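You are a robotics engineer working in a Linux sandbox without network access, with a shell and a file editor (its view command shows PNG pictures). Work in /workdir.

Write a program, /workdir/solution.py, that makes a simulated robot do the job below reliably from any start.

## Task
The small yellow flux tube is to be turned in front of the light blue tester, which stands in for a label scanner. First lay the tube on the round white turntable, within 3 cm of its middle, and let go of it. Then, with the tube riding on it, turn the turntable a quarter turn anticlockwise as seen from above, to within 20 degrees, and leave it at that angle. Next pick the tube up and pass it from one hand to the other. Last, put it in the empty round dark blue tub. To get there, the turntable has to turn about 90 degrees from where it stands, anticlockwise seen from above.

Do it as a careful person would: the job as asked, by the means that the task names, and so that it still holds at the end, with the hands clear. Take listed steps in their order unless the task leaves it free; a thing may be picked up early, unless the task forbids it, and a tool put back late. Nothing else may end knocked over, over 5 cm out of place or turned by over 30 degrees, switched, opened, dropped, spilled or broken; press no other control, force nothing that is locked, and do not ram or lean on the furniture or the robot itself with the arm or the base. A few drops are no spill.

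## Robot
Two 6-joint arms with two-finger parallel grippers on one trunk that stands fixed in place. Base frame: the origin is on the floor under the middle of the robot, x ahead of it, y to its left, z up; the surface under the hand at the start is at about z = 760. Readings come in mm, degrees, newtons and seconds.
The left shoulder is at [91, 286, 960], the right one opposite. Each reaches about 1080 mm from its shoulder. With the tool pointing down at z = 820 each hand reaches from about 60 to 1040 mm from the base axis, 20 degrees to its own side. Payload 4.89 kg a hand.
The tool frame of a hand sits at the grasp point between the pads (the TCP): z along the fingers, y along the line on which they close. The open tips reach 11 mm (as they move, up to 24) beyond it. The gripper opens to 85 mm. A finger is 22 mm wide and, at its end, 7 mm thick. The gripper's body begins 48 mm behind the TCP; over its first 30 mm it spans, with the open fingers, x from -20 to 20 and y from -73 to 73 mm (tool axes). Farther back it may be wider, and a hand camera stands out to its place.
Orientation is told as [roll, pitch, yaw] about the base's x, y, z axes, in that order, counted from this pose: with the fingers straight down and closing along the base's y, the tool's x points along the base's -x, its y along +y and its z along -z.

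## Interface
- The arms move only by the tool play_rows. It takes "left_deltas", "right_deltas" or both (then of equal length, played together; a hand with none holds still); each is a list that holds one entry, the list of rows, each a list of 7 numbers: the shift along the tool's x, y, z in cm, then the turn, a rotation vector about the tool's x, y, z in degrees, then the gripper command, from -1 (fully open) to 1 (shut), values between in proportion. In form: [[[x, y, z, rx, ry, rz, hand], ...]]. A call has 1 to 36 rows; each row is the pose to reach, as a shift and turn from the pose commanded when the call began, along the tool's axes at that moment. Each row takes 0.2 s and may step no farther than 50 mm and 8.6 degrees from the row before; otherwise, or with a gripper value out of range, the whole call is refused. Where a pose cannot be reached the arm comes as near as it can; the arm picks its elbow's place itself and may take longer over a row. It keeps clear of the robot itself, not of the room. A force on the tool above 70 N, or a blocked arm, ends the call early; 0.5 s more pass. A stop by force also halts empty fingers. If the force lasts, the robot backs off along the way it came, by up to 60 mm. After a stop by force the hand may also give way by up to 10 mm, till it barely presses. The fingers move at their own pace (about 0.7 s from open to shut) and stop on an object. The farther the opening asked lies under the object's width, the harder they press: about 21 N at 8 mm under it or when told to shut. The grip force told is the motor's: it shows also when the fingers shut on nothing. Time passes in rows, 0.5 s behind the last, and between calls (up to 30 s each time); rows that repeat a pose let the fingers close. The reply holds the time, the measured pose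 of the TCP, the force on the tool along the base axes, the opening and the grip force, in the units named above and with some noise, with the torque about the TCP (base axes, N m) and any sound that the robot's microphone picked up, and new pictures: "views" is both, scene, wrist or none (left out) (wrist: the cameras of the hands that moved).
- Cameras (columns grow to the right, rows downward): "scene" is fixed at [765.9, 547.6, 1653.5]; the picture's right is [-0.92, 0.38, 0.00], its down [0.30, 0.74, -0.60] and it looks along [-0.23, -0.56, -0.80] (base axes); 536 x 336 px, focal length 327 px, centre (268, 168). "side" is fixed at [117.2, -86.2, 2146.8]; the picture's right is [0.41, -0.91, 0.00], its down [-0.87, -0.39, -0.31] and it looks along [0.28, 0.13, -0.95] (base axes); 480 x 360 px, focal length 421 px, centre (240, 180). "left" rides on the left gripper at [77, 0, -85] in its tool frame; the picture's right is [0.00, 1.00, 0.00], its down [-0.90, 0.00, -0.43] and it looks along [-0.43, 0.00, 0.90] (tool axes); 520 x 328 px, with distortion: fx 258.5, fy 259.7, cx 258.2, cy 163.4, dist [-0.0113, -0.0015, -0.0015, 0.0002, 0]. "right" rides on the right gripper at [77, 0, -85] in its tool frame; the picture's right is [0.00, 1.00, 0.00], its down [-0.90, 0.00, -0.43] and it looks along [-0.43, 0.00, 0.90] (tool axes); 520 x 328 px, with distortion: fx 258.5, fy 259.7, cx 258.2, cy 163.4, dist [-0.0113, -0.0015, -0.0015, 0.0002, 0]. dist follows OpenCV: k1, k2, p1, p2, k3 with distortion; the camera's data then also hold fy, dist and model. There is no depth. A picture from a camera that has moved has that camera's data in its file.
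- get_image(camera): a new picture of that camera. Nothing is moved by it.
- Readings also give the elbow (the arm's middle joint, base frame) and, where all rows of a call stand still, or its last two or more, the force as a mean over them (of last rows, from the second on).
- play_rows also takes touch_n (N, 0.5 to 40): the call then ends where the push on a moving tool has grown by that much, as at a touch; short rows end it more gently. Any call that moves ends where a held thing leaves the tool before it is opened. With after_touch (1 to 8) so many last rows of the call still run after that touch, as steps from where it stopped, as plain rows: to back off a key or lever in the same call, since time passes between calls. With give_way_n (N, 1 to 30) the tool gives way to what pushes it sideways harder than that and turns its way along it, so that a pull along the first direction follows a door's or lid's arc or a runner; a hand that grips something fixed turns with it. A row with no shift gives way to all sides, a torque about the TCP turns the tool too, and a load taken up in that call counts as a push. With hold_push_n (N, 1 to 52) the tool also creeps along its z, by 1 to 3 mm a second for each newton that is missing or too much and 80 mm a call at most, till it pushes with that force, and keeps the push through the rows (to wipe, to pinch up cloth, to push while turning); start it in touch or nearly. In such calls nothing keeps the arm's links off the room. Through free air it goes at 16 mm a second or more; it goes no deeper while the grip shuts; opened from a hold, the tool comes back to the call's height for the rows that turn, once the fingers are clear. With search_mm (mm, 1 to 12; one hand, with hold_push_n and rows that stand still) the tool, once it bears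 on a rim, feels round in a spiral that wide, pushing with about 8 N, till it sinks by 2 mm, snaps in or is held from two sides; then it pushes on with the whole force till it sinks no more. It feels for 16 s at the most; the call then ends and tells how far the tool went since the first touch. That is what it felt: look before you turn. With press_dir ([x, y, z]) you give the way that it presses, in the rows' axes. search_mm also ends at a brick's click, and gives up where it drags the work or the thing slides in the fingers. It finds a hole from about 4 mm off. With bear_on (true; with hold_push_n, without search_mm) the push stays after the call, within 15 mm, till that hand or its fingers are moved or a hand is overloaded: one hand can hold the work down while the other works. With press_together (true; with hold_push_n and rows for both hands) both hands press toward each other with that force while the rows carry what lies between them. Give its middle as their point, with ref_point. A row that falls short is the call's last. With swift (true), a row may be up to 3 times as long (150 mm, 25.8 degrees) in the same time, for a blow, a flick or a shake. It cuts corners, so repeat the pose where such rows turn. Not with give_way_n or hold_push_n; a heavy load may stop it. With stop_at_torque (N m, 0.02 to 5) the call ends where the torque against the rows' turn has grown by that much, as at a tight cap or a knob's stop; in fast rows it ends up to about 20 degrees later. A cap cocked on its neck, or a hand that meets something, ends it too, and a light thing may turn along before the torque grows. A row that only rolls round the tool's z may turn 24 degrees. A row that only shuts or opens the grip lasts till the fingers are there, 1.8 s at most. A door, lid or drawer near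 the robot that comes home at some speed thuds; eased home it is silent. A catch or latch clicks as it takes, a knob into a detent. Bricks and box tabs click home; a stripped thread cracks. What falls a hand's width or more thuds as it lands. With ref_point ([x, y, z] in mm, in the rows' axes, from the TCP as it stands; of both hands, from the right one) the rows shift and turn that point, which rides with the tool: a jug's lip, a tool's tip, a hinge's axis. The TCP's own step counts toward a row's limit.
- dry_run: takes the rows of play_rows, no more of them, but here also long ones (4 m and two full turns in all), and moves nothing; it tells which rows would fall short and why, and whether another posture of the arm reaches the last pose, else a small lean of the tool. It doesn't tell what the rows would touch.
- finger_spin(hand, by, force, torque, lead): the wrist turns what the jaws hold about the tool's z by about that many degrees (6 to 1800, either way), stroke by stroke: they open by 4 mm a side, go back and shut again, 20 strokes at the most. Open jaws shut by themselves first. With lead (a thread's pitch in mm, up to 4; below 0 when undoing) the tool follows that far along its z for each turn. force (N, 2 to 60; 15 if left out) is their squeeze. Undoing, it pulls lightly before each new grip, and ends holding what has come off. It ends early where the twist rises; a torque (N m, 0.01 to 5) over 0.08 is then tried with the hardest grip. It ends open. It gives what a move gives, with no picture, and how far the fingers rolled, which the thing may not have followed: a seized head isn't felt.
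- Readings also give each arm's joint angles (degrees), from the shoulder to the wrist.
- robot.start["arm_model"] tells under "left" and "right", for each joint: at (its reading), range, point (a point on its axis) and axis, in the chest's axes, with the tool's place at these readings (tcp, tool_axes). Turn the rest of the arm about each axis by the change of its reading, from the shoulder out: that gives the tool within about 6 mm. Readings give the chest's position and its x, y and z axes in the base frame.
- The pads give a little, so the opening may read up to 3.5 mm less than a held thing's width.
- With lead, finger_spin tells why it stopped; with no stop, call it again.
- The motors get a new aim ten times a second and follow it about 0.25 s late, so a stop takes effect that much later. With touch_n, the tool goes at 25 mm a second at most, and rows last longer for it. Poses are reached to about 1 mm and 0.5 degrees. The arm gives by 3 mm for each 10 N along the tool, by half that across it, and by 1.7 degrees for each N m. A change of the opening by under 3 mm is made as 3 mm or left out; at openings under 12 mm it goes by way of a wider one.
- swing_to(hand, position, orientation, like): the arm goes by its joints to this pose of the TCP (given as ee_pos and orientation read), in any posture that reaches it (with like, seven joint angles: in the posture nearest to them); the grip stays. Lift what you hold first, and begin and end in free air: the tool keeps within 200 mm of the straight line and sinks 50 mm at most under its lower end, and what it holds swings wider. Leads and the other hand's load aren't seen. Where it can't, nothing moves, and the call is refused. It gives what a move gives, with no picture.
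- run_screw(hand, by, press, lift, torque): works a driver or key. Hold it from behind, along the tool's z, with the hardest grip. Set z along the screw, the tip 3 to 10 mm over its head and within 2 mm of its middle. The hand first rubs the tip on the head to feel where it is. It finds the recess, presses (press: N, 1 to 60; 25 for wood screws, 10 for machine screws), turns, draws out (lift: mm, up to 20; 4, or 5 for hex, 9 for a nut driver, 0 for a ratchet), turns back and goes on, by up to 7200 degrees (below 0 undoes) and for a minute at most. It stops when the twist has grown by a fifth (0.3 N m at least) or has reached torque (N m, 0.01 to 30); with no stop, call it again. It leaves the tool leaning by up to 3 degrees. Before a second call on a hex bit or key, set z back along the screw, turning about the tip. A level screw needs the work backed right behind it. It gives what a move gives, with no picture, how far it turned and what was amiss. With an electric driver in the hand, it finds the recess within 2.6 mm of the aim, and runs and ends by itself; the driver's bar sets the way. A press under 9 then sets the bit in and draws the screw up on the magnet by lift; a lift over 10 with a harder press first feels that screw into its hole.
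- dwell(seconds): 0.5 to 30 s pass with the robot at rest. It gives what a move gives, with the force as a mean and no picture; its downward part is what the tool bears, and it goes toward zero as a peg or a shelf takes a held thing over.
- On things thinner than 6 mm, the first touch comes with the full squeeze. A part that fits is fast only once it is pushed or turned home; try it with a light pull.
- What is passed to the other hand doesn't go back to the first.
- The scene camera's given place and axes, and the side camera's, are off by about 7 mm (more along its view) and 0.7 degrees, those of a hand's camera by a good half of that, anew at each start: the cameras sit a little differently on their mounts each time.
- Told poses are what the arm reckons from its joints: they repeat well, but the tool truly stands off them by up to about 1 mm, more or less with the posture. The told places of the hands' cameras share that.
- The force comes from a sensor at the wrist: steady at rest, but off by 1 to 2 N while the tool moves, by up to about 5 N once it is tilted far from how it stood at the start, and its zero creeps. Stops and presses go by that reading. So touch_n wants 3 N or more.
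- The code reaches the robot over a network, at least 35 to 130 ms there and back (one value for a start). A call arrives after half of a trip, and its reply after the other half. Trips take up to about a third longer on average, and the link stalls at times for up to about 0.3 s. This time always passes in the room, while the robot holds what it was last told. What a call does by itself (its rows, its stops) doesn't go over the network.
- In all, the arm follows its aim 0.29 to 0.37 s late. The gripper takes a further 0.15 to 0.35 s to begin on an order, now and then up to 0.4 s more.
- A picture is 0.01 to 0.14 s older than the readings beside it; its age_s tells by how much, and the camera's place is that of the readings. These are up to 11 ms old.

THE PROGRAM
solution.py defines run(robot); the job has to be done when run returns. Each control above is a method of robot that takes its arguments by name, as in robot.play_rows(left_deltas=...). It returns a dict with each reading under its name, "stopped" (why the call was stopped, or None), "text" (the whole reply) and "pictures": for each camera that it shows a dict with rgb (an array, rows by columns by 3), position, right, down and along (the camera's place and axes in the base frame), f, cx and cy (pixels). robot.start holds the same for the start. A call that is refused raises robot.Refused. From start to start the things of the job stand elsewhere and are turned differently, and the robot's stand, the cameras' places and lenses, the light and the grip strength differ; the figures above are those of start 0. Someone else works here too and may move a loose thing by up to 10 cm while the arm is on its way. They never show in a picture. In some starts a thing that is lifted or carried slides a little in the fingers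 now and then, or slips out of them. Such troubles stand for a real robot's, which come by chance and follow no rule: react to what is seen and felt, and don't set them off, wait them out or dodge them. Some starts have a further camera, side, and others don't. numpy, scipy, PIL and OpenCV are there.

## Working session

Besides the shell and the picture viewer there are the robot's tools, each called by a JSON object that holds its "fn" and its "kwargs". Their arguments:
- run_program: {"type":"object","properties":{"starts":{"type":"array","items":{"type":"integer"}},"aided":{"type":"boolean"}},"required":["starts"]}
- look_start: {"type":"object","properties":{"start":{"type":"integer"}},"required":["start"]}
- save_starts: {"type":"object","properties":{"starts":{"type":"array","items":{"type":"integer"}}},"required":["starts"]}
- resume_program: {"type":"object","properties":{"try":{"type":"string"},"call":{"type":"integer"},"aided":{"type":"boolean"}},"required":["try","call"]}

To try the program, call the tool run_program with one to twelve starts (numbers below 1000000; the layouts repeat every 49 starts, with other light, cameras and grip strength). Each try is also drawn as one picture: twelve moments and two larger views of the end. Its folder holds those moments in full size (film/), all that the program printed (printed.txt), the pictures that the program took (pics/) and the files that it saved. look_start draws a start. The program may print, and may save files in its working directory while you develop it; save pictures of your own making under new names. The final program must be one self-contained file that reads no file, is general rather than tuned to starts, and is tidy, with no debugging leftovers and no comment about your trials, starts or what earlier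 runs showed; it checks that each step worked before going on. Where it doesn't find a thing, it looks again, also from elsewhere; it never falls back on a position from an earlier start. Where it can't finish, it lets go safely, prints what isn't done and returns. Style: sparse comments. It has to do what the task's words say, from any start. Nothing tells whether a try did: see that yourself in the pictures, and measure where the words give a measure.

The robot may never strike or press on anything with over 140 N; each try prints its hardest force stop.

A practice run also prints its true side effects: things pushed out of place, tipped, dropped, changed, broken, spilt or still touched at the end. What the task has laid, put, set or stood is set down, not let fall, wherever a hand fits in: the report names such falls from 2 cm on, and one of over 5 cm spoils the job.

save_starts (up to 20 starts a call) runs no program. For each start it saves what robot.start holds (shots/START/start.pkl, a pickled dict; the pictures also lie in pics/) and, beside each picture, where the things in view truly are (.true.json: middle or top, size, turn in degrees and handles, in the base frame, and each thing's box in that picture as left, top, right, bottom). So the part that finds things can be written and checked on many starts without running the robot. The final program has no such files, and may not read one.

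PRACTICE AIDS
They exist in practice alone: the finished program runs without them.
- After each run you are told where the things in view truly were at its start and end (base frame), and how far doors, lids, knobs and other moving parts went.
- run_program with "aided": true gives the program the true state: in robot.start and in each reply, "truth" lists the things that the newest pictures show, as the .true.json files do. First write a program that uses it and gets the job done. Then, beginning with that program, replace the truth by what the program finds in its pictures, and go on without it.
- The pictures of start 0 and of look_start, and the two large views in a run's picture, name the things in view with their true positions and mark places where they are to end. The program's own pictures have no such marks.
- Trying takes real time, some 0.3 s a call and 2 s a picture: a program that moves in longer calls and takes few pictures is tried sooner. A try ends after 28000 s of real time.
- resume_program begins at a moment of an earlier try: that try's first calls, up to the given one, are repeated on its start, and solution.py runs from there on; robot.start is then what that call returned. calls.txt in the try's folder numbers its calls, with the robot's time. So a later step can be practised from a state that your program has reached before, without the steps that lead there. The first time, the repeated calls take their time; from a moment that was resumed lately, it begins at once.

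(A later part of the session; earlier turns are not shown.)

View /workdir/dev/m1.png

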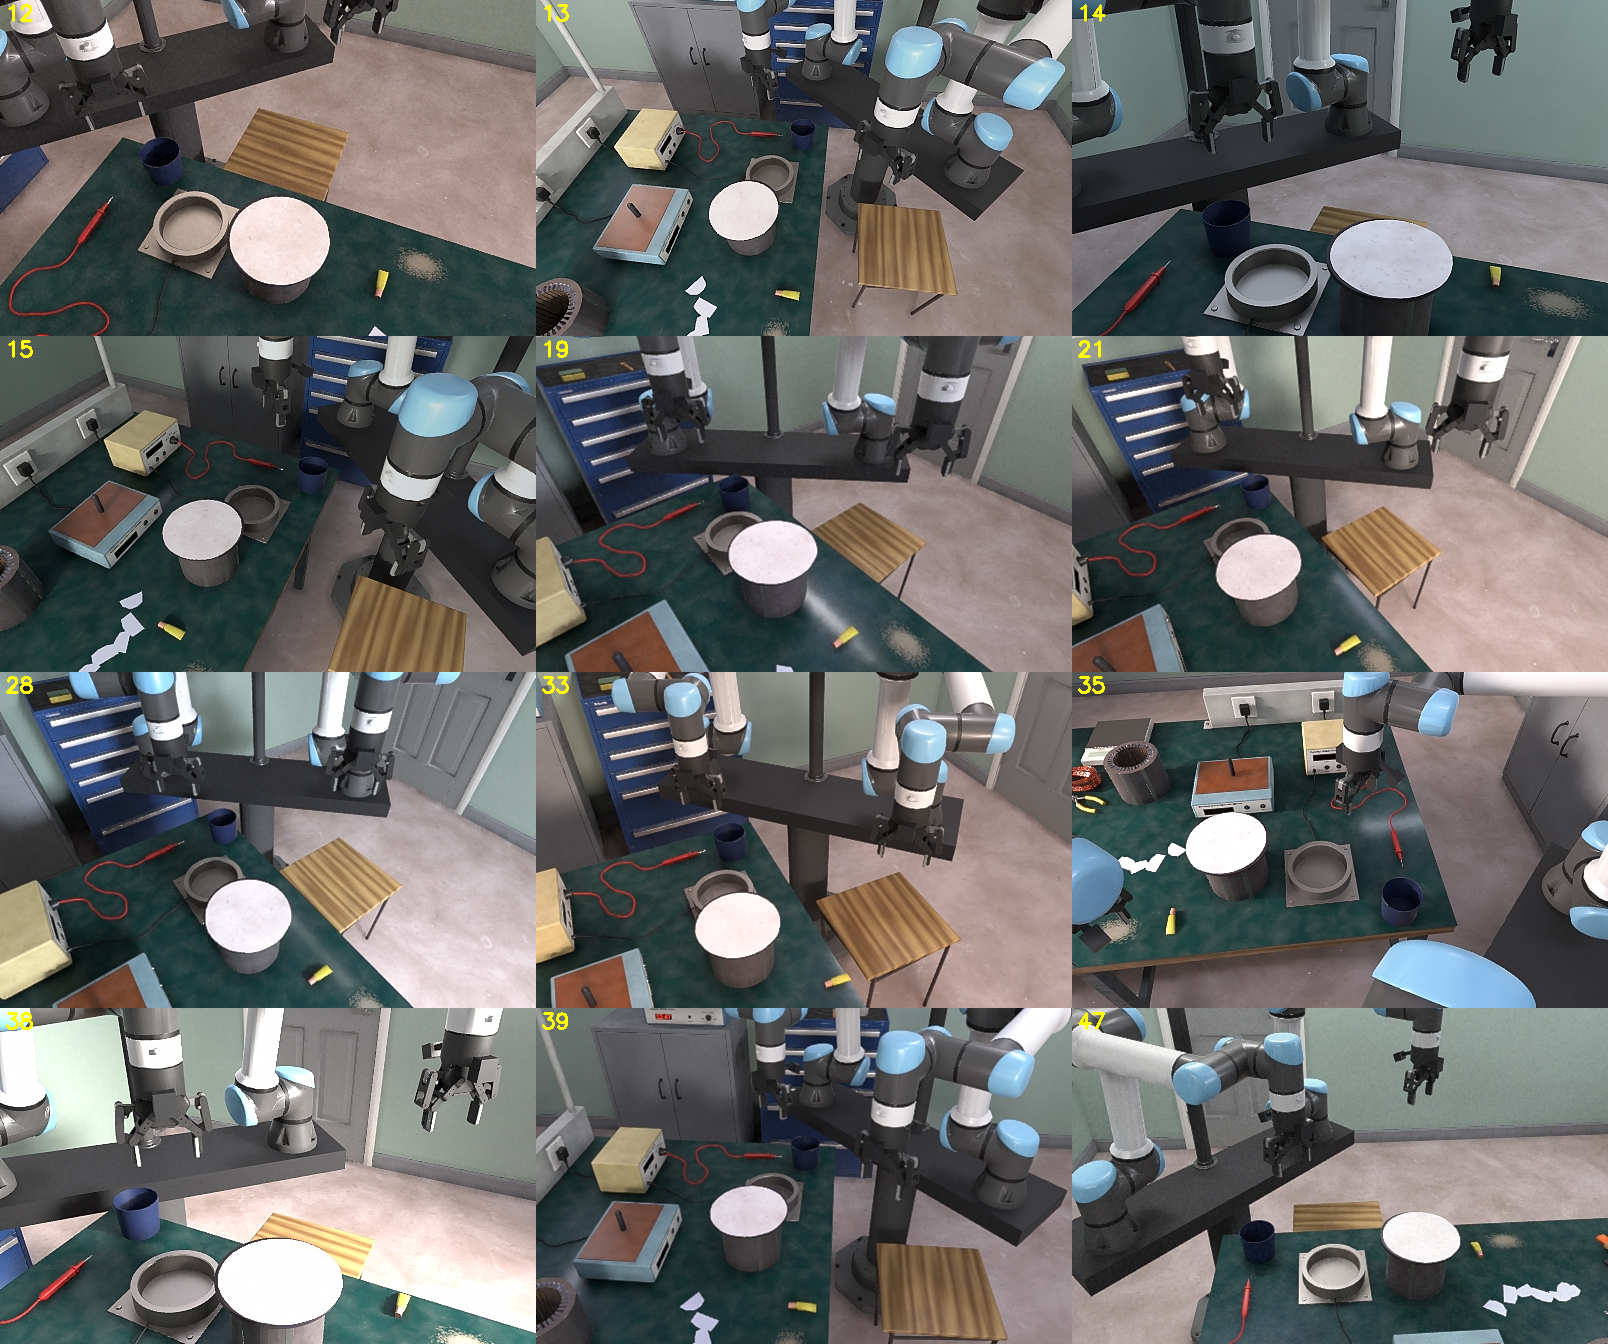

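View /workdir/dev/m3.png

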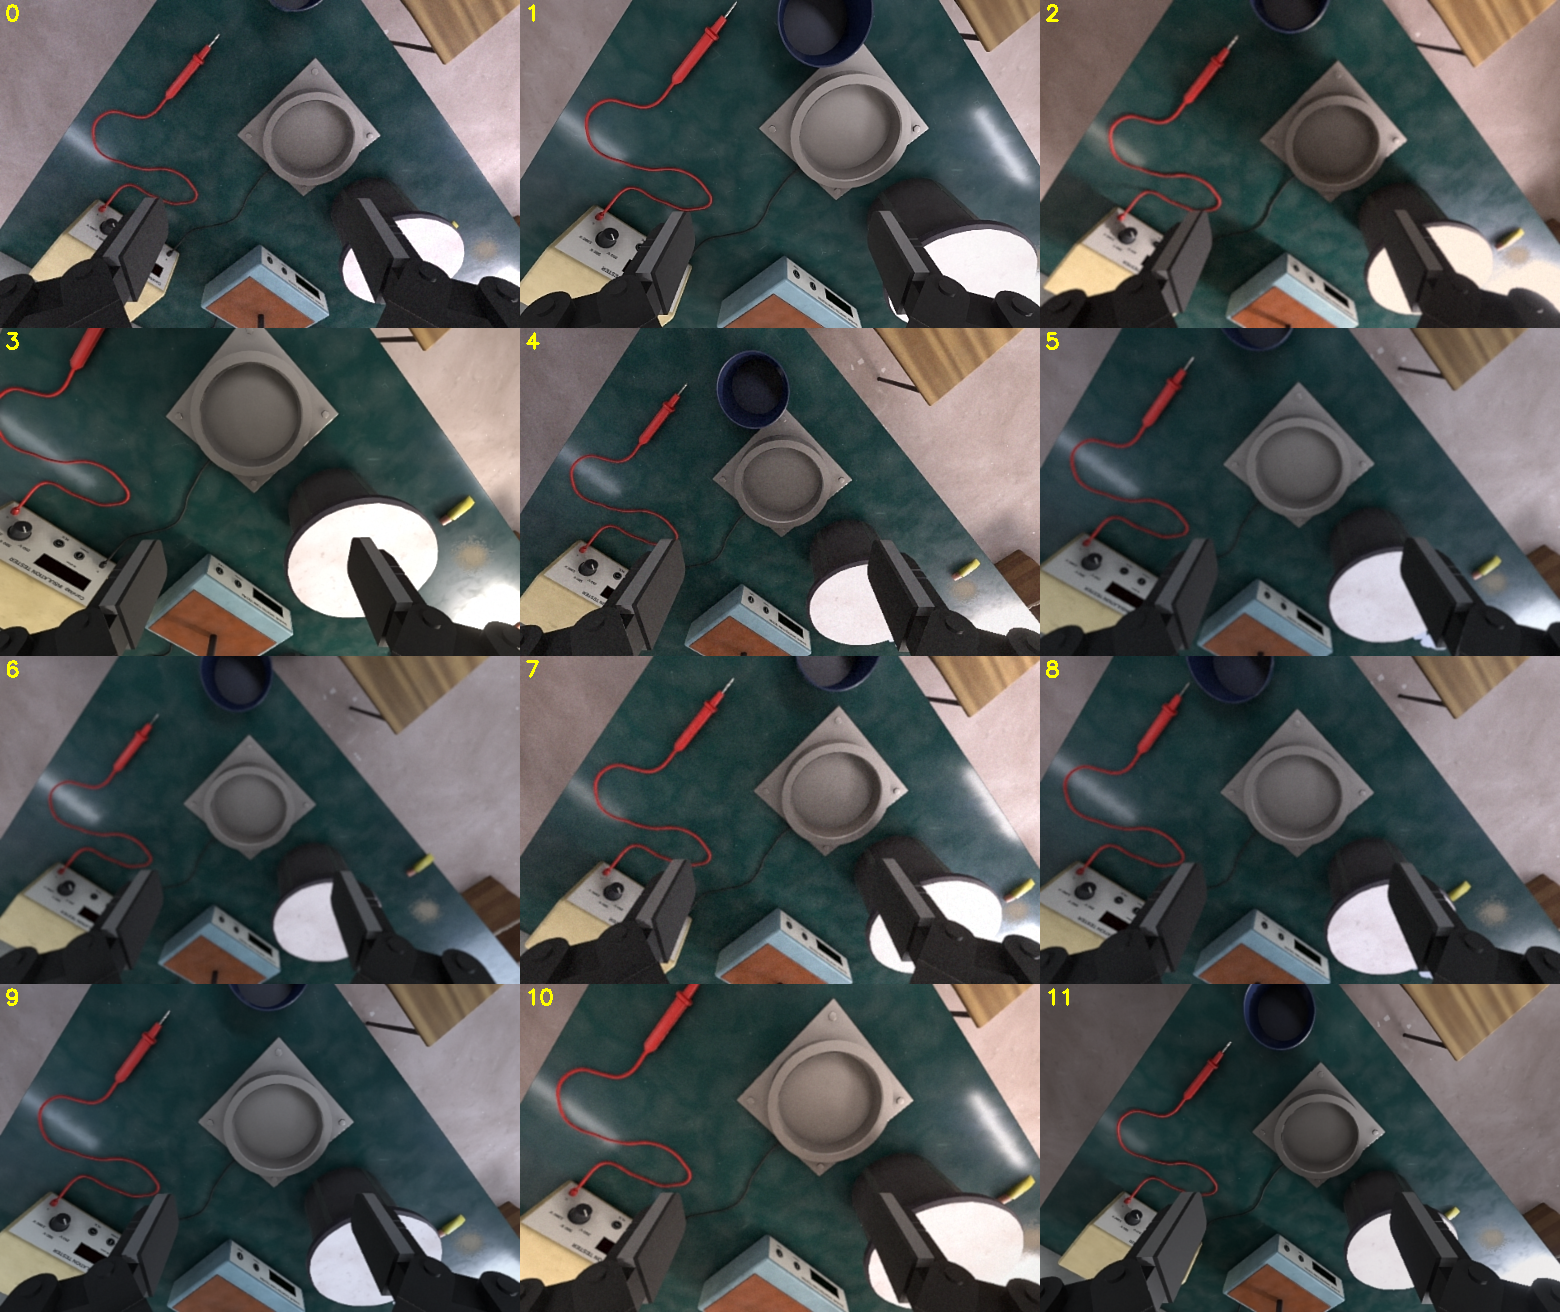

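```bash
cd /workdir; cat > dev/lib.py <<'E'
import numpy as np, cv2, pickle
from scipy.spatial.transform import Rotation as Rot
R0=np.diag([-1.,1.,-1.])
def Rz(a): return Rot.from_euler('z',a,degrees=True).as_matrix()
def Ry(a): return Rot.from_euler('y',a,degrees=True).as_matrix()
def Rx(a): return Rot.from_euler('x',a,degrees=True).as_matrix()
def down(yaw,tilt=0): return Rz(yaw)@Ry(tilt)@R0
def gcmd(mm): return float(np.clip(1-2*mm/85.,-1,1))
class Bot:
    def __init__(s,robot):
        s.r=robot; s.s=robot.start; s.g={'left':-1.,'right':-1.}; s.log=[]
    def pose(s,h):
        return np.array(s.s[h+'_ee_pos'],float), Rot.from_euler('xyz',s.s[h+'_orientation'],degrees=True).as_matrix()@R0
    def path(s,h,wps,step=30,rstep=7.5):
        p0,A=s.pose(h); p,R=p0,A; rows=[]
        for q,Q in wps:
            q=np.array(q,float); rv=Rot.from_matrix(R.T@Q).as_rotvec()
            n=int(max(1,np.ceil(np.linalg.norm(q-p)/step),np.ceil(np.degrees(np.linalg.norm(rv))/rstep)))
            for i in range(1,n+1):
                rows.append((p+(q-p)*i/n,R@Rot.from_rotvec(rv*i/n).as_matrix()))
            p,R=q,Q
        return rows
    def play(s,h,poses,**kw):
        while poses:
            p0,A=s.pose(h)
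            rows=[[*map(float,A.T@(p-p0)/10),*map(float,Rot.from_matrix(A.T@R).as_rotvec(degrees=True)),s.g[h]] for p,R in poses[:36]]
            poses=poses[36:]
            s.s=s.r.play_rows(**{h+'_deltas':[rows]},**kw)
            if s.s['stopped']: break
        return s.s
    def go(s,h,p,R=None,step=30,hold=1,**kw):
        if R is None: R=s.pose(h)[1]
        rows=s.path(h,[(p,R)],step)
        s.play(h,rows+rows[-1:]*hold,**kw)
        s.show(h,'go',p)
    def grip(s,h,mm,**kw):
        s.g[h]=gcmd(mm); s.play(h,[s.pose(h)]*2,**kw); s.show(h,'grip',mm)
    def show(s,h,*a):
        d=s.s; print(round(d['time'],1),h,*[np.round(x,1) if not isinstance(x,str) else x for x in a],'->',d[h+'_ee_pos'],d[h+'_orientation'],'F',d[h+'_contact_force'],'op',d[h+'_opening'],d[h+'_grip_force'],d['stopped'] or '')
    def pic(s,c,tag=''):
        r=s.r.get_image(camera=c); p=r['pictures'][c]
        s.log.append(dict(tag=tag,cam=c,pic=p,truth=r.get('truth'),state={k:v for k,v in s.s.items() if k not in('pictures','truth','text')}))
        s.truth=r.get('truth'); s.last=r
        return p
    def thing(s,n):
        t=s.truth if hasattr(s,'truth') else s.r.start['truth']
        if isinstance(t,dict): t=t['things']
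        return next((x for x in t if x['name']==n),None)
    def save(s): pickle.dump(s.log,open('log.pkl','wb'))
def look_at(target,yaw,tilt,dist):
    R=down(yaw,tilt); ax=R@np.array([-.43,0,.903])
    return np.array(target)-ax*dist-R@np.array([77,0,-85.]),R
E
cat > dev/e1.py <<'E'
def run(robot):
    b=Bot(robot)
    print(type(robot.start['truth']))
    tube=np.array(b.thing('yellow flux tube')['centre']); tt=np.array(b.thing('turntable plate')['top']); tub=np.array(b.thing('dark blue tub')['centre'])
    L='left'
    b.go(L,tube+[0,0,250],down(-45))
    print(b.s['text'])
    b.pic(L); print(b.last.keys(), b.last['text'])
    b.go(L,*look_at(tube,-45,25,200)); b.pic(L,'top')
    b.go(L,*look_at(tube,-45,25,150)); b.pic(L,'top')
    b.go(L,tube+[0,0,40],down(-45)); b.pic(L,'top')
    b.go(L,tube+[0,0,200],down(-45))
    b.go(L,tube+[0,0,200],down(45))
    b.go(L,tube+[0,0,25],down(45)); b.pic(L,'side')
    b.go(L,tube+[0,0,250],down(-45))
    b.go(L,tube+[-60,60,130],down(-110,-50)); b.pic(L,'tt side')
    b.go(L,tube+[0,0,300],down(-45))
    b.go(L,*look_at(tt,-45,25,300)); b.pic(L,'tt top')
    b.go(L,tt+[-100,250,250],down(-45))
    Rr='right'
    b.go(Rr,*look_at(tub,0,25,330)); b.pic(Rr,'tub')
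    b.go(Rr,tub+[0,0,140],down(0)); b.pic(Rr,'tub')
    b.grip(Rr,0)
    b.pic(Rr,'closed'); b.pic('scene')
    b.go(Rr,tub+[0,0,70],down(0)); b.pic(Rr,'tub')
    b.go(Rr,tub+[0,0,-25],down(0),step=5,touch_n=4); print(b.s['text']); b.pic(Rr,'tub'); b.pic('scene')
    b.go(Rr,b.pose(Rr)[0]+[0,0,150],down(0))
    b.save()
E
cat dev/lib.py dev/e1.py > solution.py
```

```text
(no output)
```

{"fn": "run_program", "kwargs": {"starts": [1], "aided": true}}

```text
start 1: the program ran to its end; ended at 42 s after 32 calls; force stops 2, the hardest at 94 N; side effects: none; picture: runs/004_start1/film.png
truly, at the start (base frame, mm): yellow flux tube middle [826.0, 260.0, 767.0], turned -45.0 degrees; turntable plate top [757.0, 92.0, 912.0], turned -135.0 degrees; turntable middle [757.0, 92.0, 906.0], turned to 0.0 degrees (shut 0.0, open 360.0); dark blue tub middle [439.0, -104.0, 803.0], turned 28.0 degrees; red test probe middle [467.0, -254.0, 769.0], turned 135.0 degrees; turntable base middle [757.0, 92.0, 895.0], turned -135.0 degrees; earth lead middle [764.0, -217.0, 766.0]; probe lead middle [648.0, -374.0, 764.0]; unwound stator core middle [757.0, 92.0, 825.0], turned -135.0 degrees; coil tester test key middle [871.0, -119.0, 796.0], slid to -0.0 (shut 0.0, open 2.0); test voltage dial middle [757.0, -439.0, 820.0], turned to 0.0 degrees (shut 0.0, open 100.0)
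truly, at the end (base frame, mm): yellow flux tube middle [826.0, 260.0, 767.0], turned -45.0 degrees; turntable plate top [753.0, 92.0, 912.0], turned -133.0 degrees; turntable middle [753.0, 92.0, 906.0], turned to -0.7 degrees (shut 0.0, open 360.0); dark blue tub middle [439.0, -104.0, 803.0], turned 28.0 degrees; red test probe middle [467.0, -254.0, 769.0], turned 135.0 degrees; probe lead middle [648.0, -374.0, 764.0]; earth lead middle [764.0, -217.0, 766.0]; unwound stator core middle [757.0, 92.0, 825.0], turned -135.0 degrees
truly, parts that move: turntable turns from 0 (shut) to 360 (open) degrees: 0 at the start, -2 to 0 on the way, -0.7 at the end; coil tester test key slides from 0 (shut) to 2 (open) mm: -0 at the start, -0 to -0 on the way, -0 at the end; test voltage dial turns from 0 (shut) to 100 (open) degrees: 0 at the start, 0 to 0 on the way, 0 at the end; coil tester power key slides from 0 (shut) to 2 (open) mm: -0 at the start, -0 to -0 on the way, -0 at the end
[826. 260. 967.] -> [826.5, 260.3, 967.3] [0.0, 0.0, 44.9] F [0.2, 0.1, -0.3] op 85.0 0.0 
15.4 left go [826. 260. 792.] -> [826.2, 260.5, 791.2] [-0.1, 0.3, 44.8] F [0.1, 0.3, -0.2] op 85.0 0.0 
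18.7 left go [ 826.  260. 1017.] -> [824.7, 258.5, 1017.9] [0.6, 0.1, -44.9] F [0.3, 0.0, -0.6] op 85.0 0.1 
21.8 left go [766. 320. 897.] -> [765.7, 319.7, 896.5] [0.1, -50.0, -109.9] F [0.1, 1.7, -1.1] op 85.0 0.0 
24.9 left go [ 826.  260. 1067.] -> [826.5, 260.2, 1067.0] [-0.1, 0.0, -45.0] F [0.3, 0.3, -0.1] op 85.0 0.1 
26.6 left go [ 779.2   69.8 1102.5] -> [799.5, 160.7, 1085.0] [0.0, 12.8, -45.1] F [0.2, -0.1, 0.2] op 85.0 0.1 
29.4 left go [ 657.  342. 1162.] -> [656.9, 342.4, 1161.8] [0.2, 0.0, -45.0] F [0.7, 0.4, -0.2] op 85.0 0.1 
31.0 right go [ 470.2 -104.  1023.5] -> [469.9, -104.7, 1023.6] [-0.1, 24.9, 0.1] F [-0.2, 0.7, -1.7] op 85.0 0.0 
32.8 right go [ 439. -104.  943.] -> [439.5, -103.2, 943.5] [0.2, 0.1, -0.3] F [0.3, 0.9, -0.3] op 85.0 0.1 
34.9 right grip 0 -> [439.5, -103.2, 943.5] [0.2, 0.1, -0.3] F [0.2, 0.8, -0.4] op 0.0 35.4 
36.5 right go [ 439. -104.  873.] -> [438.9, -104.2, 872.5] [-0.1, -0.1, 0.2] F [0.4, 0.0, -0.3] op 0.0 35.1 
40.3 right go [ 439. -104.  778.] -> [439.1, -103.6, 803.8] [-0.1, -0.1, 0.2] F [-0.1, 0.5, 0.1] op 0.0 33.7 stopped in row 16 (right hand): the force on the tool changed by as much as was asked; the commanded pose now lies on the row's line, as far along as the tool got
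time: 40.3
left_ee_pos: [657.1, 342.4, 1161.6]
left_orientation: [0.2, 0.0, -45.0]
left_contact_force: [-0.1, -0.2, -0.1]
left_moment: [0.02, -0.02, -0.01]
left_opening: 85.0
left_grip_force: 0.1
left_joint angles: [-5.4, 13.0, 0.0, 72.7, 85.8, 90.1, -50.4]
left_elbow: [156.0, 421.9, 1374.0]
right_ee_pos: [439.1, -103.6, 803.8]
right_orientation: [-0.1, -0.1, 0.2]
right_contact_force: [-0.1, 0.5, 0.1]
right_moment: [0.0, -0.02, 0.02]
right_opening: 0.0
right_grip_force: 33.7
right_joint angles: [24.1, 19.5, 0.0, 124.0, 143.5, 90.1, 24.0]
right_elbow: [187.2, -356.1, 1361.2]
right joints allow a turn about the tool's z of: [150.0, -200.0]
chest position: [0.0, 0.1, 960.0]
chest axes: [[1.0, 0.0, 0.0], [0.0, 1.0, 0.0], [0.0, 0.0, 1.0]]
stops so far: 2, the hardest at 94 N
stopped in row 16 (right hand): the force on the tool changed by as much as was asked; the commanded pose now lies on the row's line, as far along as the tool got
42.3 right go [ 439.1 -103.6  953.8] -> [438.9, -104.0, 953.5] [0.2, 0.2, -0.3] F [0.3, 0.3, -1.1] op 0.0 35.4
```

```bash
cd /workdir; ls runs/004_start1 runs/004_start1/pics; head -c 3500 runs/004_start1/printed.txt; head -20 runs/004_start1/calls.txt | cut -c1-200
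```

```text
runs/004_start1:
calls.txt
film
film.png
log.pkl
pics
printed.txt
solution.py

runs/004_start1/pics:
000_left.json
000_left.png
000_right.json
000_right.png
000_scene.json
000_scene.png
000_side.json
000_side.png
002_left.json
002_left.png
005_left.json
005_left.png
007_left.json
007_left.png
009_left.json
009_left.png
014_left.json
014_left.png
018_left.json
018_left.png
022_left.json
022_left.png
026_right.json
026_right.png
028_right.json
028_right.png
030_right.json
030_right.png
031_scene.json
031_scene.png
033_right.json
033_right.png
036_right.json
036_right.png
037_scene.json
037_scene.png
<class 'list'>
3.3 left go [ 826.  260. 1017.] -> [825.3, 259.6, 1017.0] [0.1, 0.2, -44.9] F [0.2, -0.1, 0.2] op 85.0 0.0 
time: 3.3
left_ee_pos: [825.3, 259.6, 1017.0]
left_orientation: [0.1, 0.2, -44.9]
left_contact_force: [0.2, -0.1, 0.2]
left_moment: [0.0, 0.03, 0.0]
left_opening: 85.0
left_grip_force: 0.0
left_joint angles: [2.0, 41.1, 0.0, 52.0, 93.0, 90.2, -42.8]
left_elbow: [339.0, 403.0, 1280.0]
right_ee_pos: [539.9, -151.2, 1065.3]
right_orientation: [0.0, 0.0, 0.0]
right_contact_force: [0.6, 0.5, -0.3]
right_moment: [-0.07, 0.08, 0.0]
right_opening: 85.0
right_grip_force: 0.1
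right_joint angles: [15.1, 6.5, 0.0, 94.5, 101.0, 90.0, 15.1]
right_elbow: [104.9, -400.9, 1382.1]
left joints allow a turn about the tool's z of: [130.0, -210.0]
chest position: [0.1, 0.1, 959.9]
chest axes: [[1.0, -0.0001, 0.0001], [0.0001, 1.0, -0.0001], [-0.0001, 0.0001, 1.0]]
dict_keys(['stopped', 'text', 'taken', 'truth', 'pictures']) taken
5.2 left go [848.8 237.2 857.4] -> [846.8, 241.5, 882.4] [-0.7, 20.7, -45.5] F [0.2, 0.5, 0.7] op 85.0 0.4 stopped in row 7 (left hand): the force on the tool passed its limit at 70 N (the readings are from after the stop); the commanded pose is now the measured one
6.5 left go [849.1 236.9 807.4] -> [848.2, 235.4, 875.2] [-6.9, 18.8, -48.1] F [-0.3, -0.1, 1.5] op 85.0 0.0 stopped in row 4 (left hand): the force on the tool passed its limit at 94 N (the readings are from after the stop); the commanded pose is now the measured one
8.0 left go [826. 260. 807.] -> [828.9, 264.9, 807.5] [2.2, 0.7, -45.1] F [0.1, 0.1, 0.1] op 85.0 0.0 
10.1 left go [826. 260. 967.] -> [826.8, 259.5, 967.0] [-0.3, 0.1, -44.7] F [0.2, 0.3, 0.1] op 85.0 0.1 
13.3 left go [826. 260. 967.] -> [826.5, 260.3, 967.3] [0.0, 0.0, 44.9] F [0.2, 0.1, -0.3] op 85.0 0.0 
15.4 left go [826. 260. 792.] -> [826.2, 260.5, 791.2] [-0.1, 0.3, 44.8] F [0.1, 0.3, -0.2] op 85.0 0.0 
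18.7 left go [ 826.  260. 1017.] -> [824.7, 258.5, 1017.9] [0.6, 0.1, -44.9] F [0.3, 0.0, -0.6] op 85.0 0.1 
21.8 left go [766. 320. 897.] -> [765.7, 319.7, 896.5] [0.1, -50.0, -109.9] F [0.1, 1.7, -1.1] op 85.0 0.0 
24.9 left go [ 826.  260. 1067.] -> [826.5, 260.2, 1067.0] [-0.1, 0.0, -45.0] F [0.3, 0.3, -0.1] op 85.0 0.1 
26.6 left go [ 779.2   69.8 1102.5] -> [799.5, 160.7, 1085.0] [0.0, 12.8, -45.1] F [0.2, -0.1, 0.2] op 85.0 0.1 
29.4 left go [ 657.  342. 1162.] -> [656.9, 342.4, 1161.8] [0.2, 0.0, -45.0] F [0.7, 0.4, -0.2] op 85.0 0.1 
31.0 right go [ 470.2 -104.  1023.5] -> [469.9, -104.7, 1023.6] [-0.1, 24.9, 0.1] F [-0.2, 0.7, -1.7] op 85.0 0.0 
32.8 right go [ 439. -104.  943.] -> [439.5, -103.2, 943.5] [0.2, 0.1, -0.3] F [0.3, 0.9, -0.3] op 85.0 0.1 
34.9 right grip 0 -> [439.5, -103.2, 943.5] [0.2, 0.1, -0.3] F [0.2, 0.8, -0.4] op 0.0 35.4 
36.5 right go [ 439. -104.  873.] -> [438.9, -104.2, 872.5] [-0.1, -0.1, 0.2] F [0.4, 0.0, -0.3] op 0.0 35.1 
40.3 right go [ 439. -104.  778.] -> [439.1, -103.6, 803.8] [-0.1, -0.1, 0.2] F [-0.1, 0.5, 0.1] op 0.0 33.7 stopped in row 16 (right hand): the force on the tool changed by as much as was asked; the commanded pose now lies on the row's line, as far along as the tool got
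time: 40.3
left_ee_pos: [657.1, 342.4, 1161.6]
left_orientation: [0.2, 0.0, -45.0]
left_contact_force: [-0.1, -0.2, -0.1]
left_moment: [0.02, -0.02, -0.01]
left_opening: 85.0
left_grip_force: 0.1
left_joint angles: [-5.4, 13.0, 0.0, 72.7, 85.8, 90.1, -50.4]
left_elbow: [156.0, 421.9, 1374.0]
right_ee_pos: [439.1, -103.6, 803.8]
right_orientation: [-0.1, 1 3.3 s play_rows
2 3.3 s get_image
3 5.2 s play_rows
4 5.3 s get_image
5 6.5 s play_rows
6 6.5 s get_image
7 8.0 s play_rows
8 8.0 s get_image
9 10.1 s play_rows
10 13.3 s play_rows
11 15.4 s play_rows
12 15.4 s get_image
13 18.7 s play_rows
14 21.8 s play_rows
15 21.8 s get_image
16 24.9 s play_rows
17 26.6 s play_rows
18 26.6 s get_image
19 29.4 s play_rows
20 31.0 s play_rows
```

View /workdir/runs/004_start1/film.png

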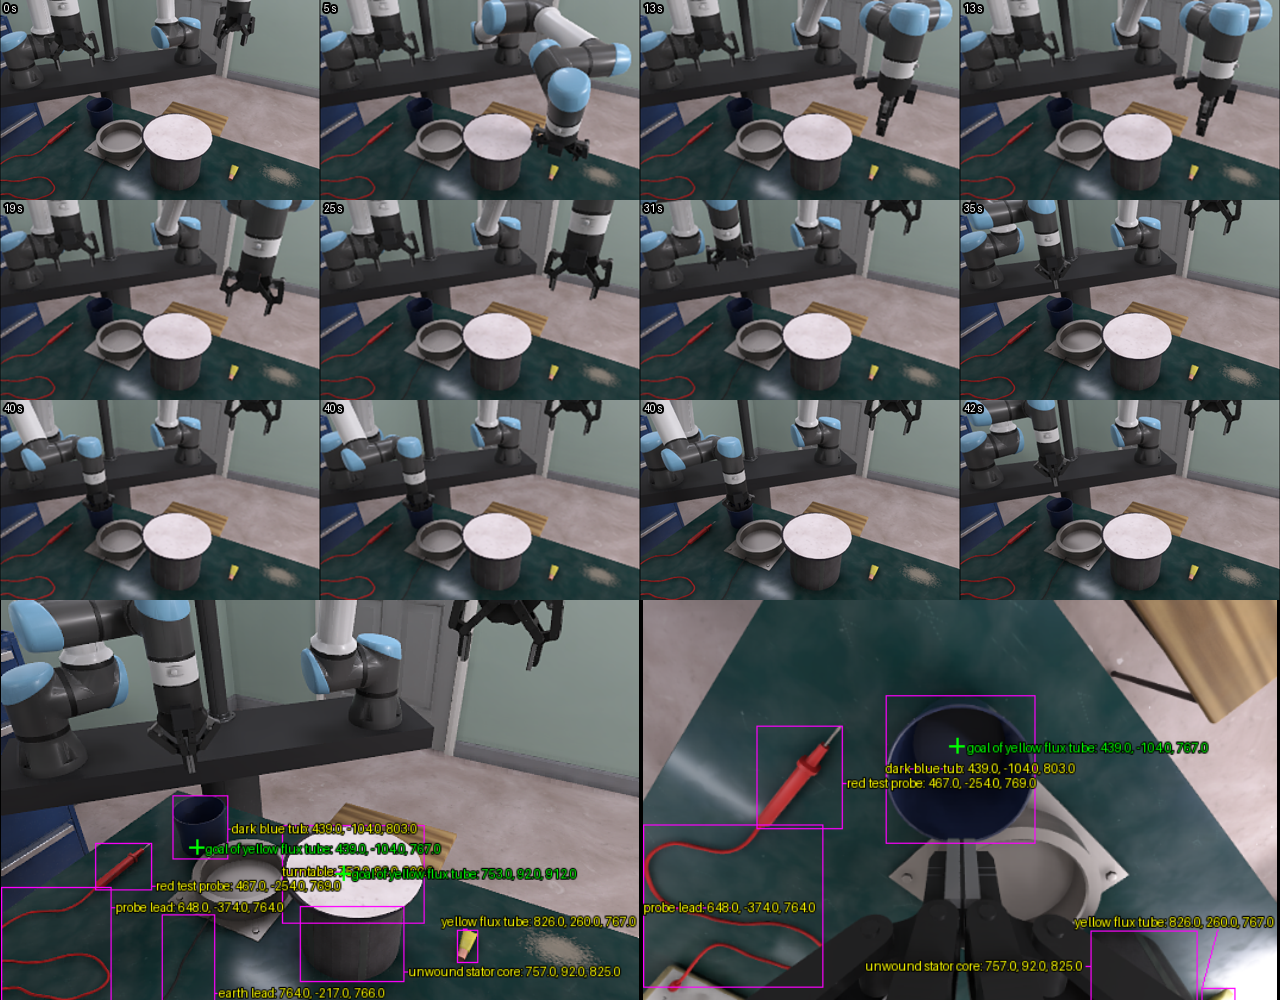

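```bash
cd /workdir; cat > dev/vl.py <<'E'
import pickle,sys,numpy as np,cv2
log=pickle.load(open(sys.argv[1]+'/log.pkl','rb'))
idx=[int(a) for a in sys.argv[2:]] or range(len(log))
ims=[]
for i in idx:
    im=log[i]['pic']['rgb'][:,:,::-1].copy(); cv2.putText(im,f"{i} {log[i]['tag']}",(5,20),0,0.6,(0,255,255),2); ims.append(im)
H=max(i.shape[0] for i in ims);W=max(i.shape[1] for i in ims);n=3
out=np.zeros((H*((len(ims)+n-1)//n),W*n,3),np.uint8)
for k,i in enumerate(ims): out[k//n*H:k//n*H+i.shape[0],k%n*W:k%n*W+i.shape[1]]=i
cv2.imwrite('dev/v.png',out)
E
python3 dev/vl.py runs/004_start1 0 2 3 4 5 6 7 8 9 10 12 13
```

```text
(no output)
```

View /workdir/dev/v.png

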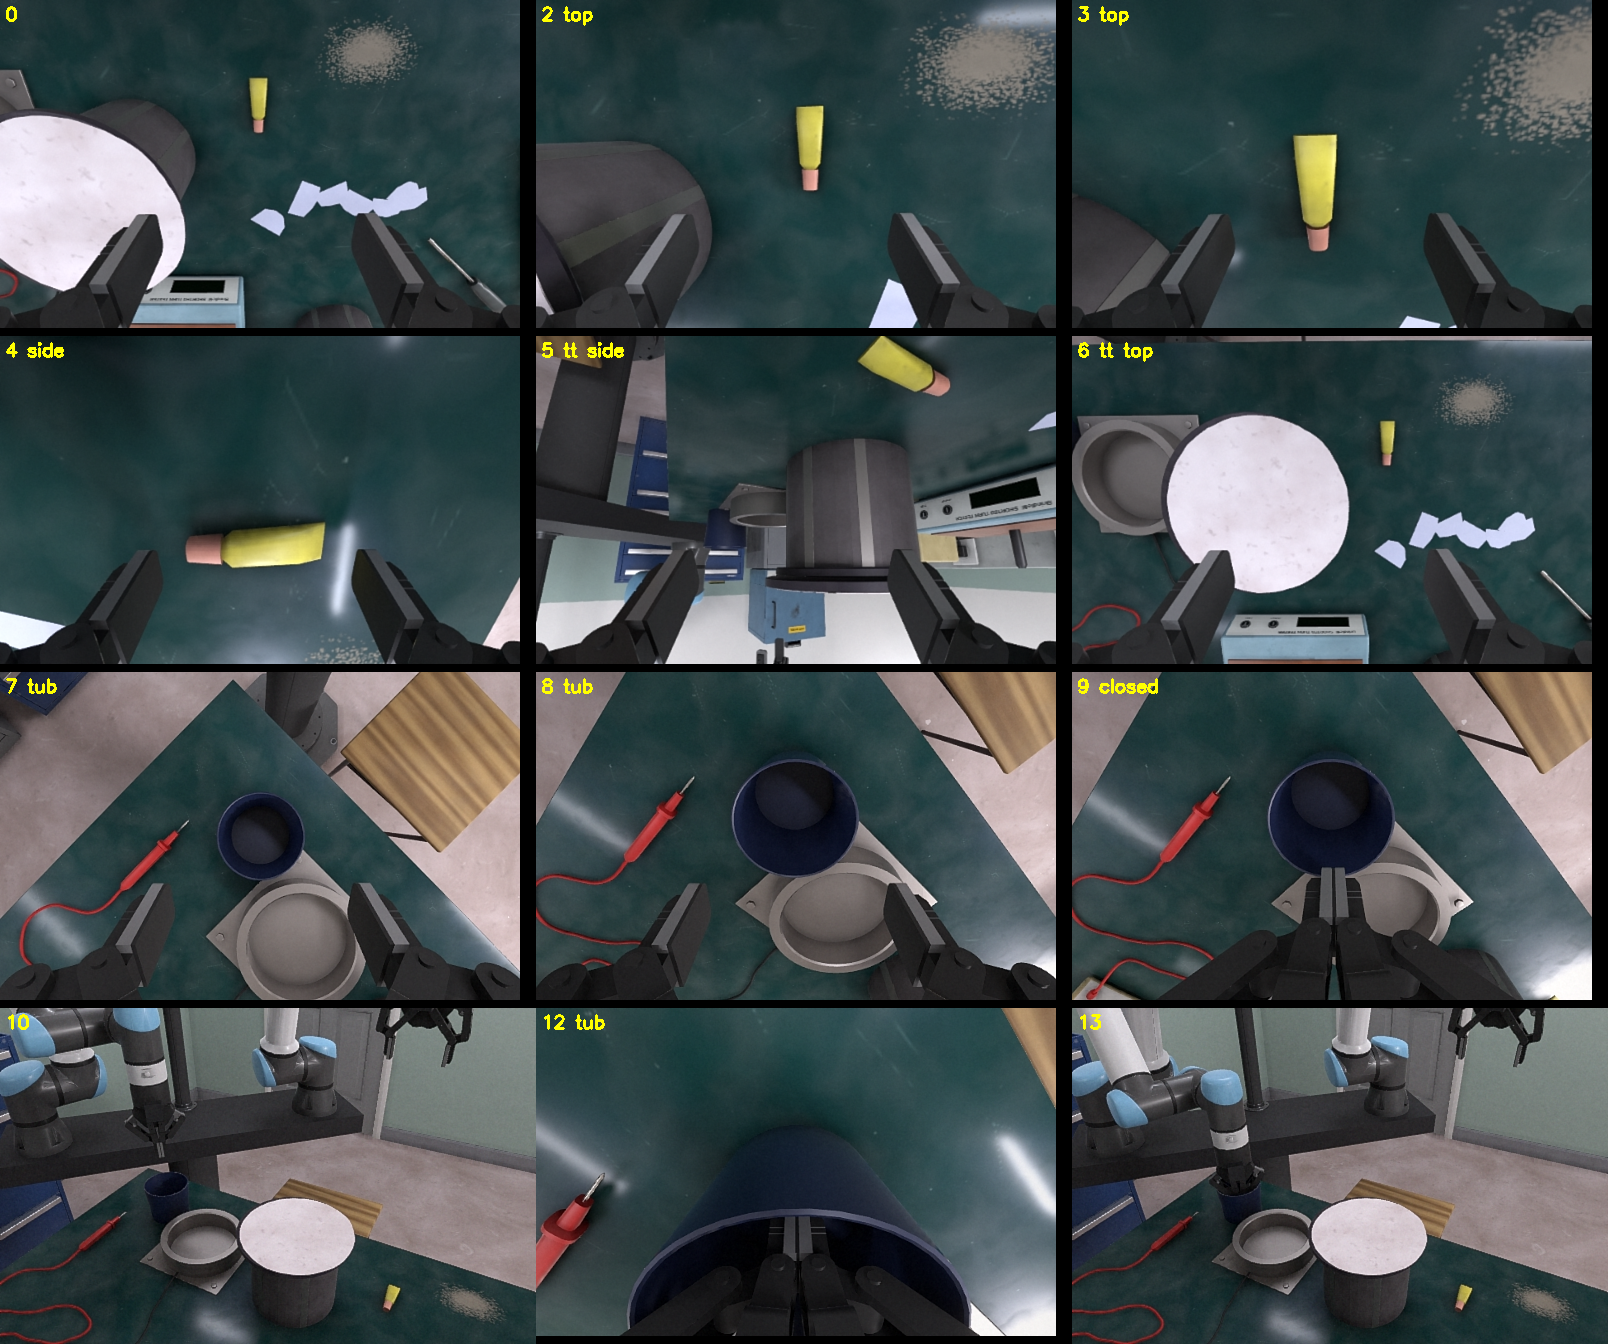

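```bash
cd /workdir; cat > dev/cam.py <<'E'
import numpy as np,cv2
def Kd(p): return np.array([[p['f'],0,p['cx']],[0,p.get('fy',p['f']),p['cy']],[0,0,1.]]),np.array(p.get('dist',np.zeros(5)),float)
def axes(p): return np.array([p['right'],p['down'],p['along']],float)
def proj(p,X):
    K,d=Kd(p); c=(np.atleast_2d(X)-p['position'])@axes(p).T
    return cv2.projectPoints(c.reshape(-1,1,3),np.zeros(3),np.zeros(3),K,d)[0].reshape(-1,2)
def rays(p,uv):
    K,d=Kd(p); n=cv2.undistortPoints(np.array(uv,float).reshape(-1,1,2),K,d).reshape(-1,2)
    return np.c_[n,np.ones(len(n))]@axes(p)
def plane(p,uv,z):
    r=rays(p,uv); return p['position']+r*((z-p['position'][2])/r[:,2])[:,None]
def ortho(p,c,u,v,half,res):
    a=np.arange(-half[0],half[0],res); b=np.arange(-half[1],half[1],res)
    A,B=np.meshgrid(a,b); X=np.array(c)+A.reshape(-1,1)*u+B.reshape(-1,1)*v
    uv=proj(p,X).astype(np.float32).reshape(*A.shape,2)
    return cv2.remap(p['rgb'],uv[...,0],uv[...,1],cv2.INTER_CUBIC)
E
python3 - <<'E'
import sys;sys.path.insert(0,'dev')
from cam import *
import pickle
log=pickle.load(open('runs/004_start1/log.pkl','rb'))
u=np.array([1,-1,0])/2**.5; v=np.array([-1,-1,0])/2**.5
ims=[]
for i in (2,3,4):
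    im=ortho(log[i]['pic'],[826,260,767],u,v,(45,25),0.1).copy()
    for k in range(0,900,100): cv2.line(im,(k+50,0),(k+50,500),(255,255,255),1)
    for k in range(0,500,100): cv2.line(im,(0,k+50),(900,k+50),(255,255,255),1)
    ims.append(im)
im=cv2.resize(log[5]['pic']['rgb'][190:290,200:380],(900,500),interpolation=cv2.INTER_CUBIC)
im=(255*(im/255.)**.6).astype(np.uint8)
cv2.imwrite('dev/v.png',np.vstack([np.hstack(ims[:2]),np.hstack([ims[2],im])])[:,:,::-1])
print(log[4]['pic']['position'],log[4]['pic']['along'])
E
```

```text
[770.3 206.6 875.6] [ 0.3057  0.301  -0.9034]
```

View /workdir/dev/v.png

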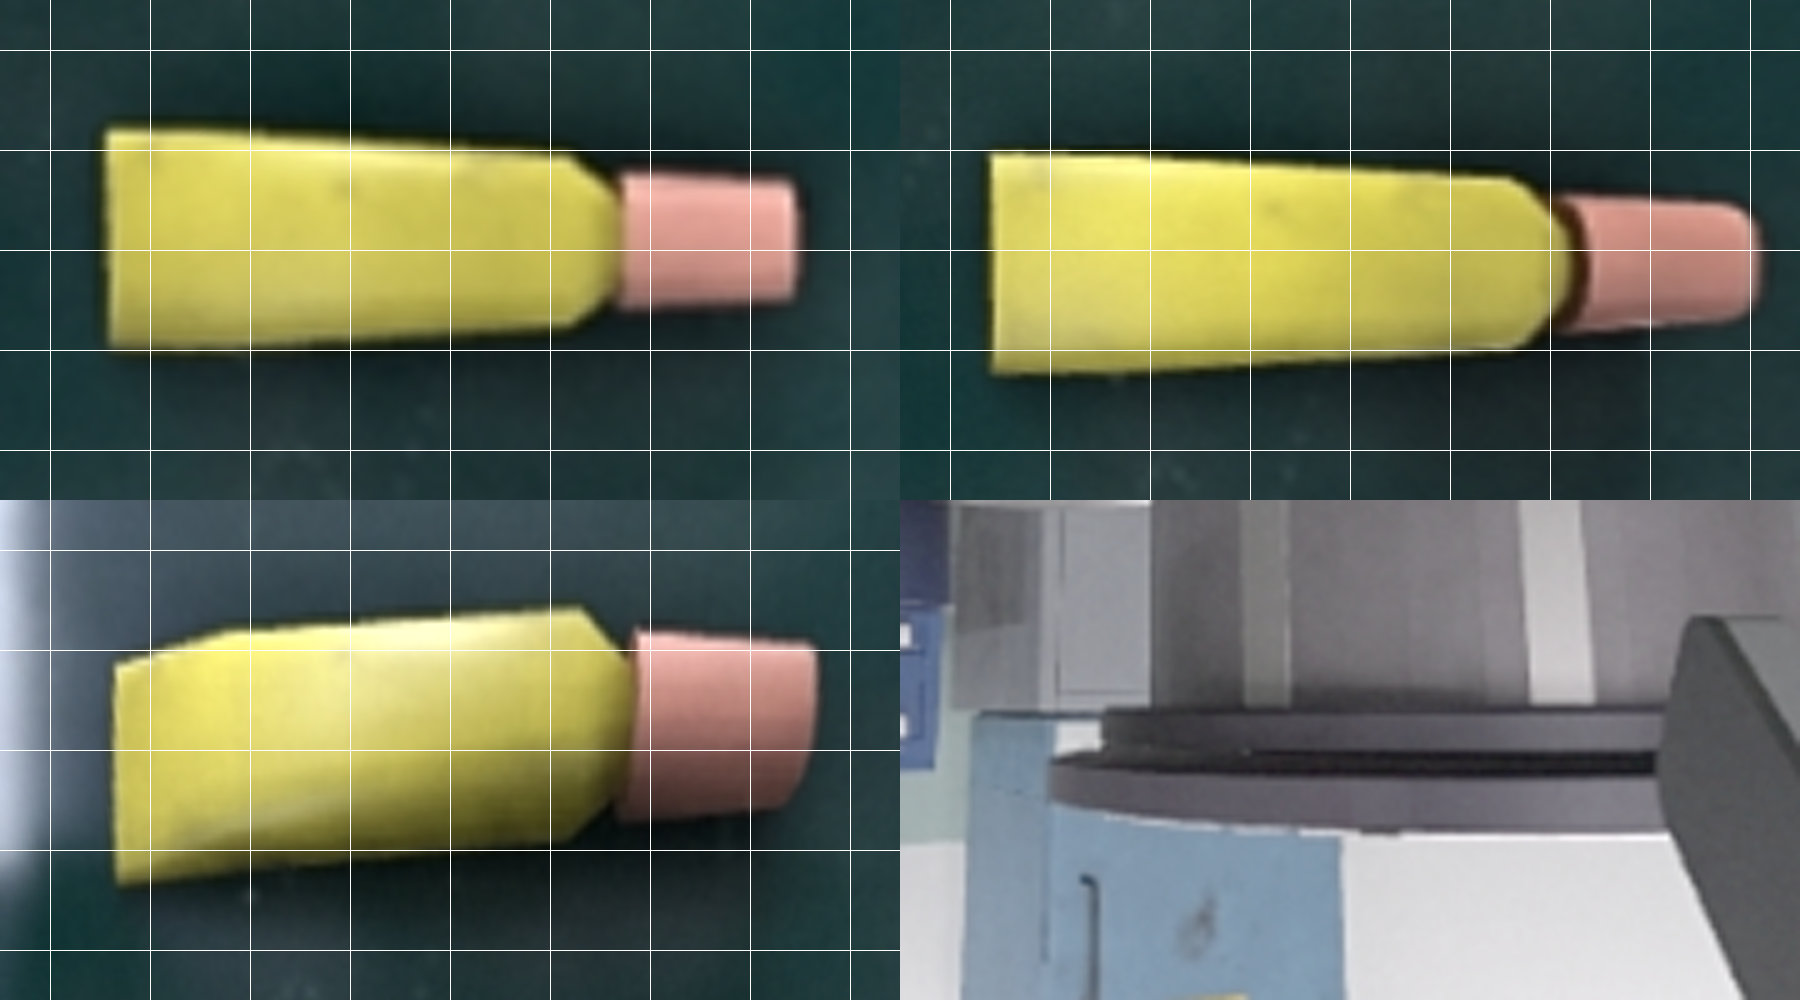

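```bash
cd /workdir; cat > dev/e2.py <<'E'
def run(robot):
    b=Bot(robot)
    L='left'
    def tube():
        b.pic(L); t=b.thing('yellow flux tube'); print('   tube',t and (t['centre'],t['yaw'],t['tilt'],t['foot_top_z']), 'tt', (b.thing('turntable') or {}).get('now'),(b.thing('turntable') or {}).get('centre')); return t
    t=b.thing('yellow flux tube'); c=np.array(t['centre']); tt=np.array(b.thing('turntable plate')['top'])
    b.go(L,c+[0,0,200],down(-45)); t=tube(); c=np.array(t['centre'])
    u=Rz(t['yaw'])[:,0]; R=down(t['yaw'])
    b.grip(L,0)
    for s in (-60,-38,-28,0,32):
        p=c+u*s
        b.go(L,[p[0],p[1],806],R); b.go(L,[p[0],p[1],778],R,step=3,touch_n=3,hold=0); b.go(L,[p[0],p[1],810],R)
    t=tube(); c=np.array(t['centre']); u=Rz(t['yaw'])[:,0]; R=down(t['yaw'])
    b.grip(L,40)
    for s in (-38,-25,-12,0,12,22,30,38,-5):
        p=c+u*s
        b.go(L,[p[0],p[1],786],R); b.grip(L,0); tube()
        if s!=-5: b.grip(L,40)
    b.go(L,[p[0],p[1],980],R); tube()
    b.go(L,tt+[0,0,60],R); tube()
    b.go(L,tt+[0,0,15],R,step=4,touch_n=3,hold=0); tube()
    b.grip(L,40); tube()
    b.go(L,tt+[0,0,70],R); tube()
    b.grip(L,0)
    r=70; a0=45
    pos=lambda a,z: tt+[r*np.cos(np.radians(a)),r*np.sin(np.radians(a)),z]
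    b.go(L,pos(a0,70),down(a0-135)); tube()
    b.go(L,pos(a0,32),down(a0-135))
    b.go(L,pos(a0,15),down(a0-135),step=3,touch_n=3,hold=0)
    z=b.pose(L)[0][2]-tt[2]
    for k in range(3):
        rows=[(pos(a,z),down(a-135)) for a in np.linspace(a0+30*k,a0+30*k+30,11)]
        b.play(L,rows+rows[-1:]*2,hold_push_n=6); b.show(L,'arc'); print(b.s[L+'_moment'], b.s['text'].split('\n')[-3:]); tube()
        z=b.pose(L)[0][2]-tt[2]
    b.go(L,b.pose(L)[0]+[0,0,80]); tube()
    b.save()
E
cat dev/lib.py dev/e2.py > solution.py
```

```text
(no output)
```

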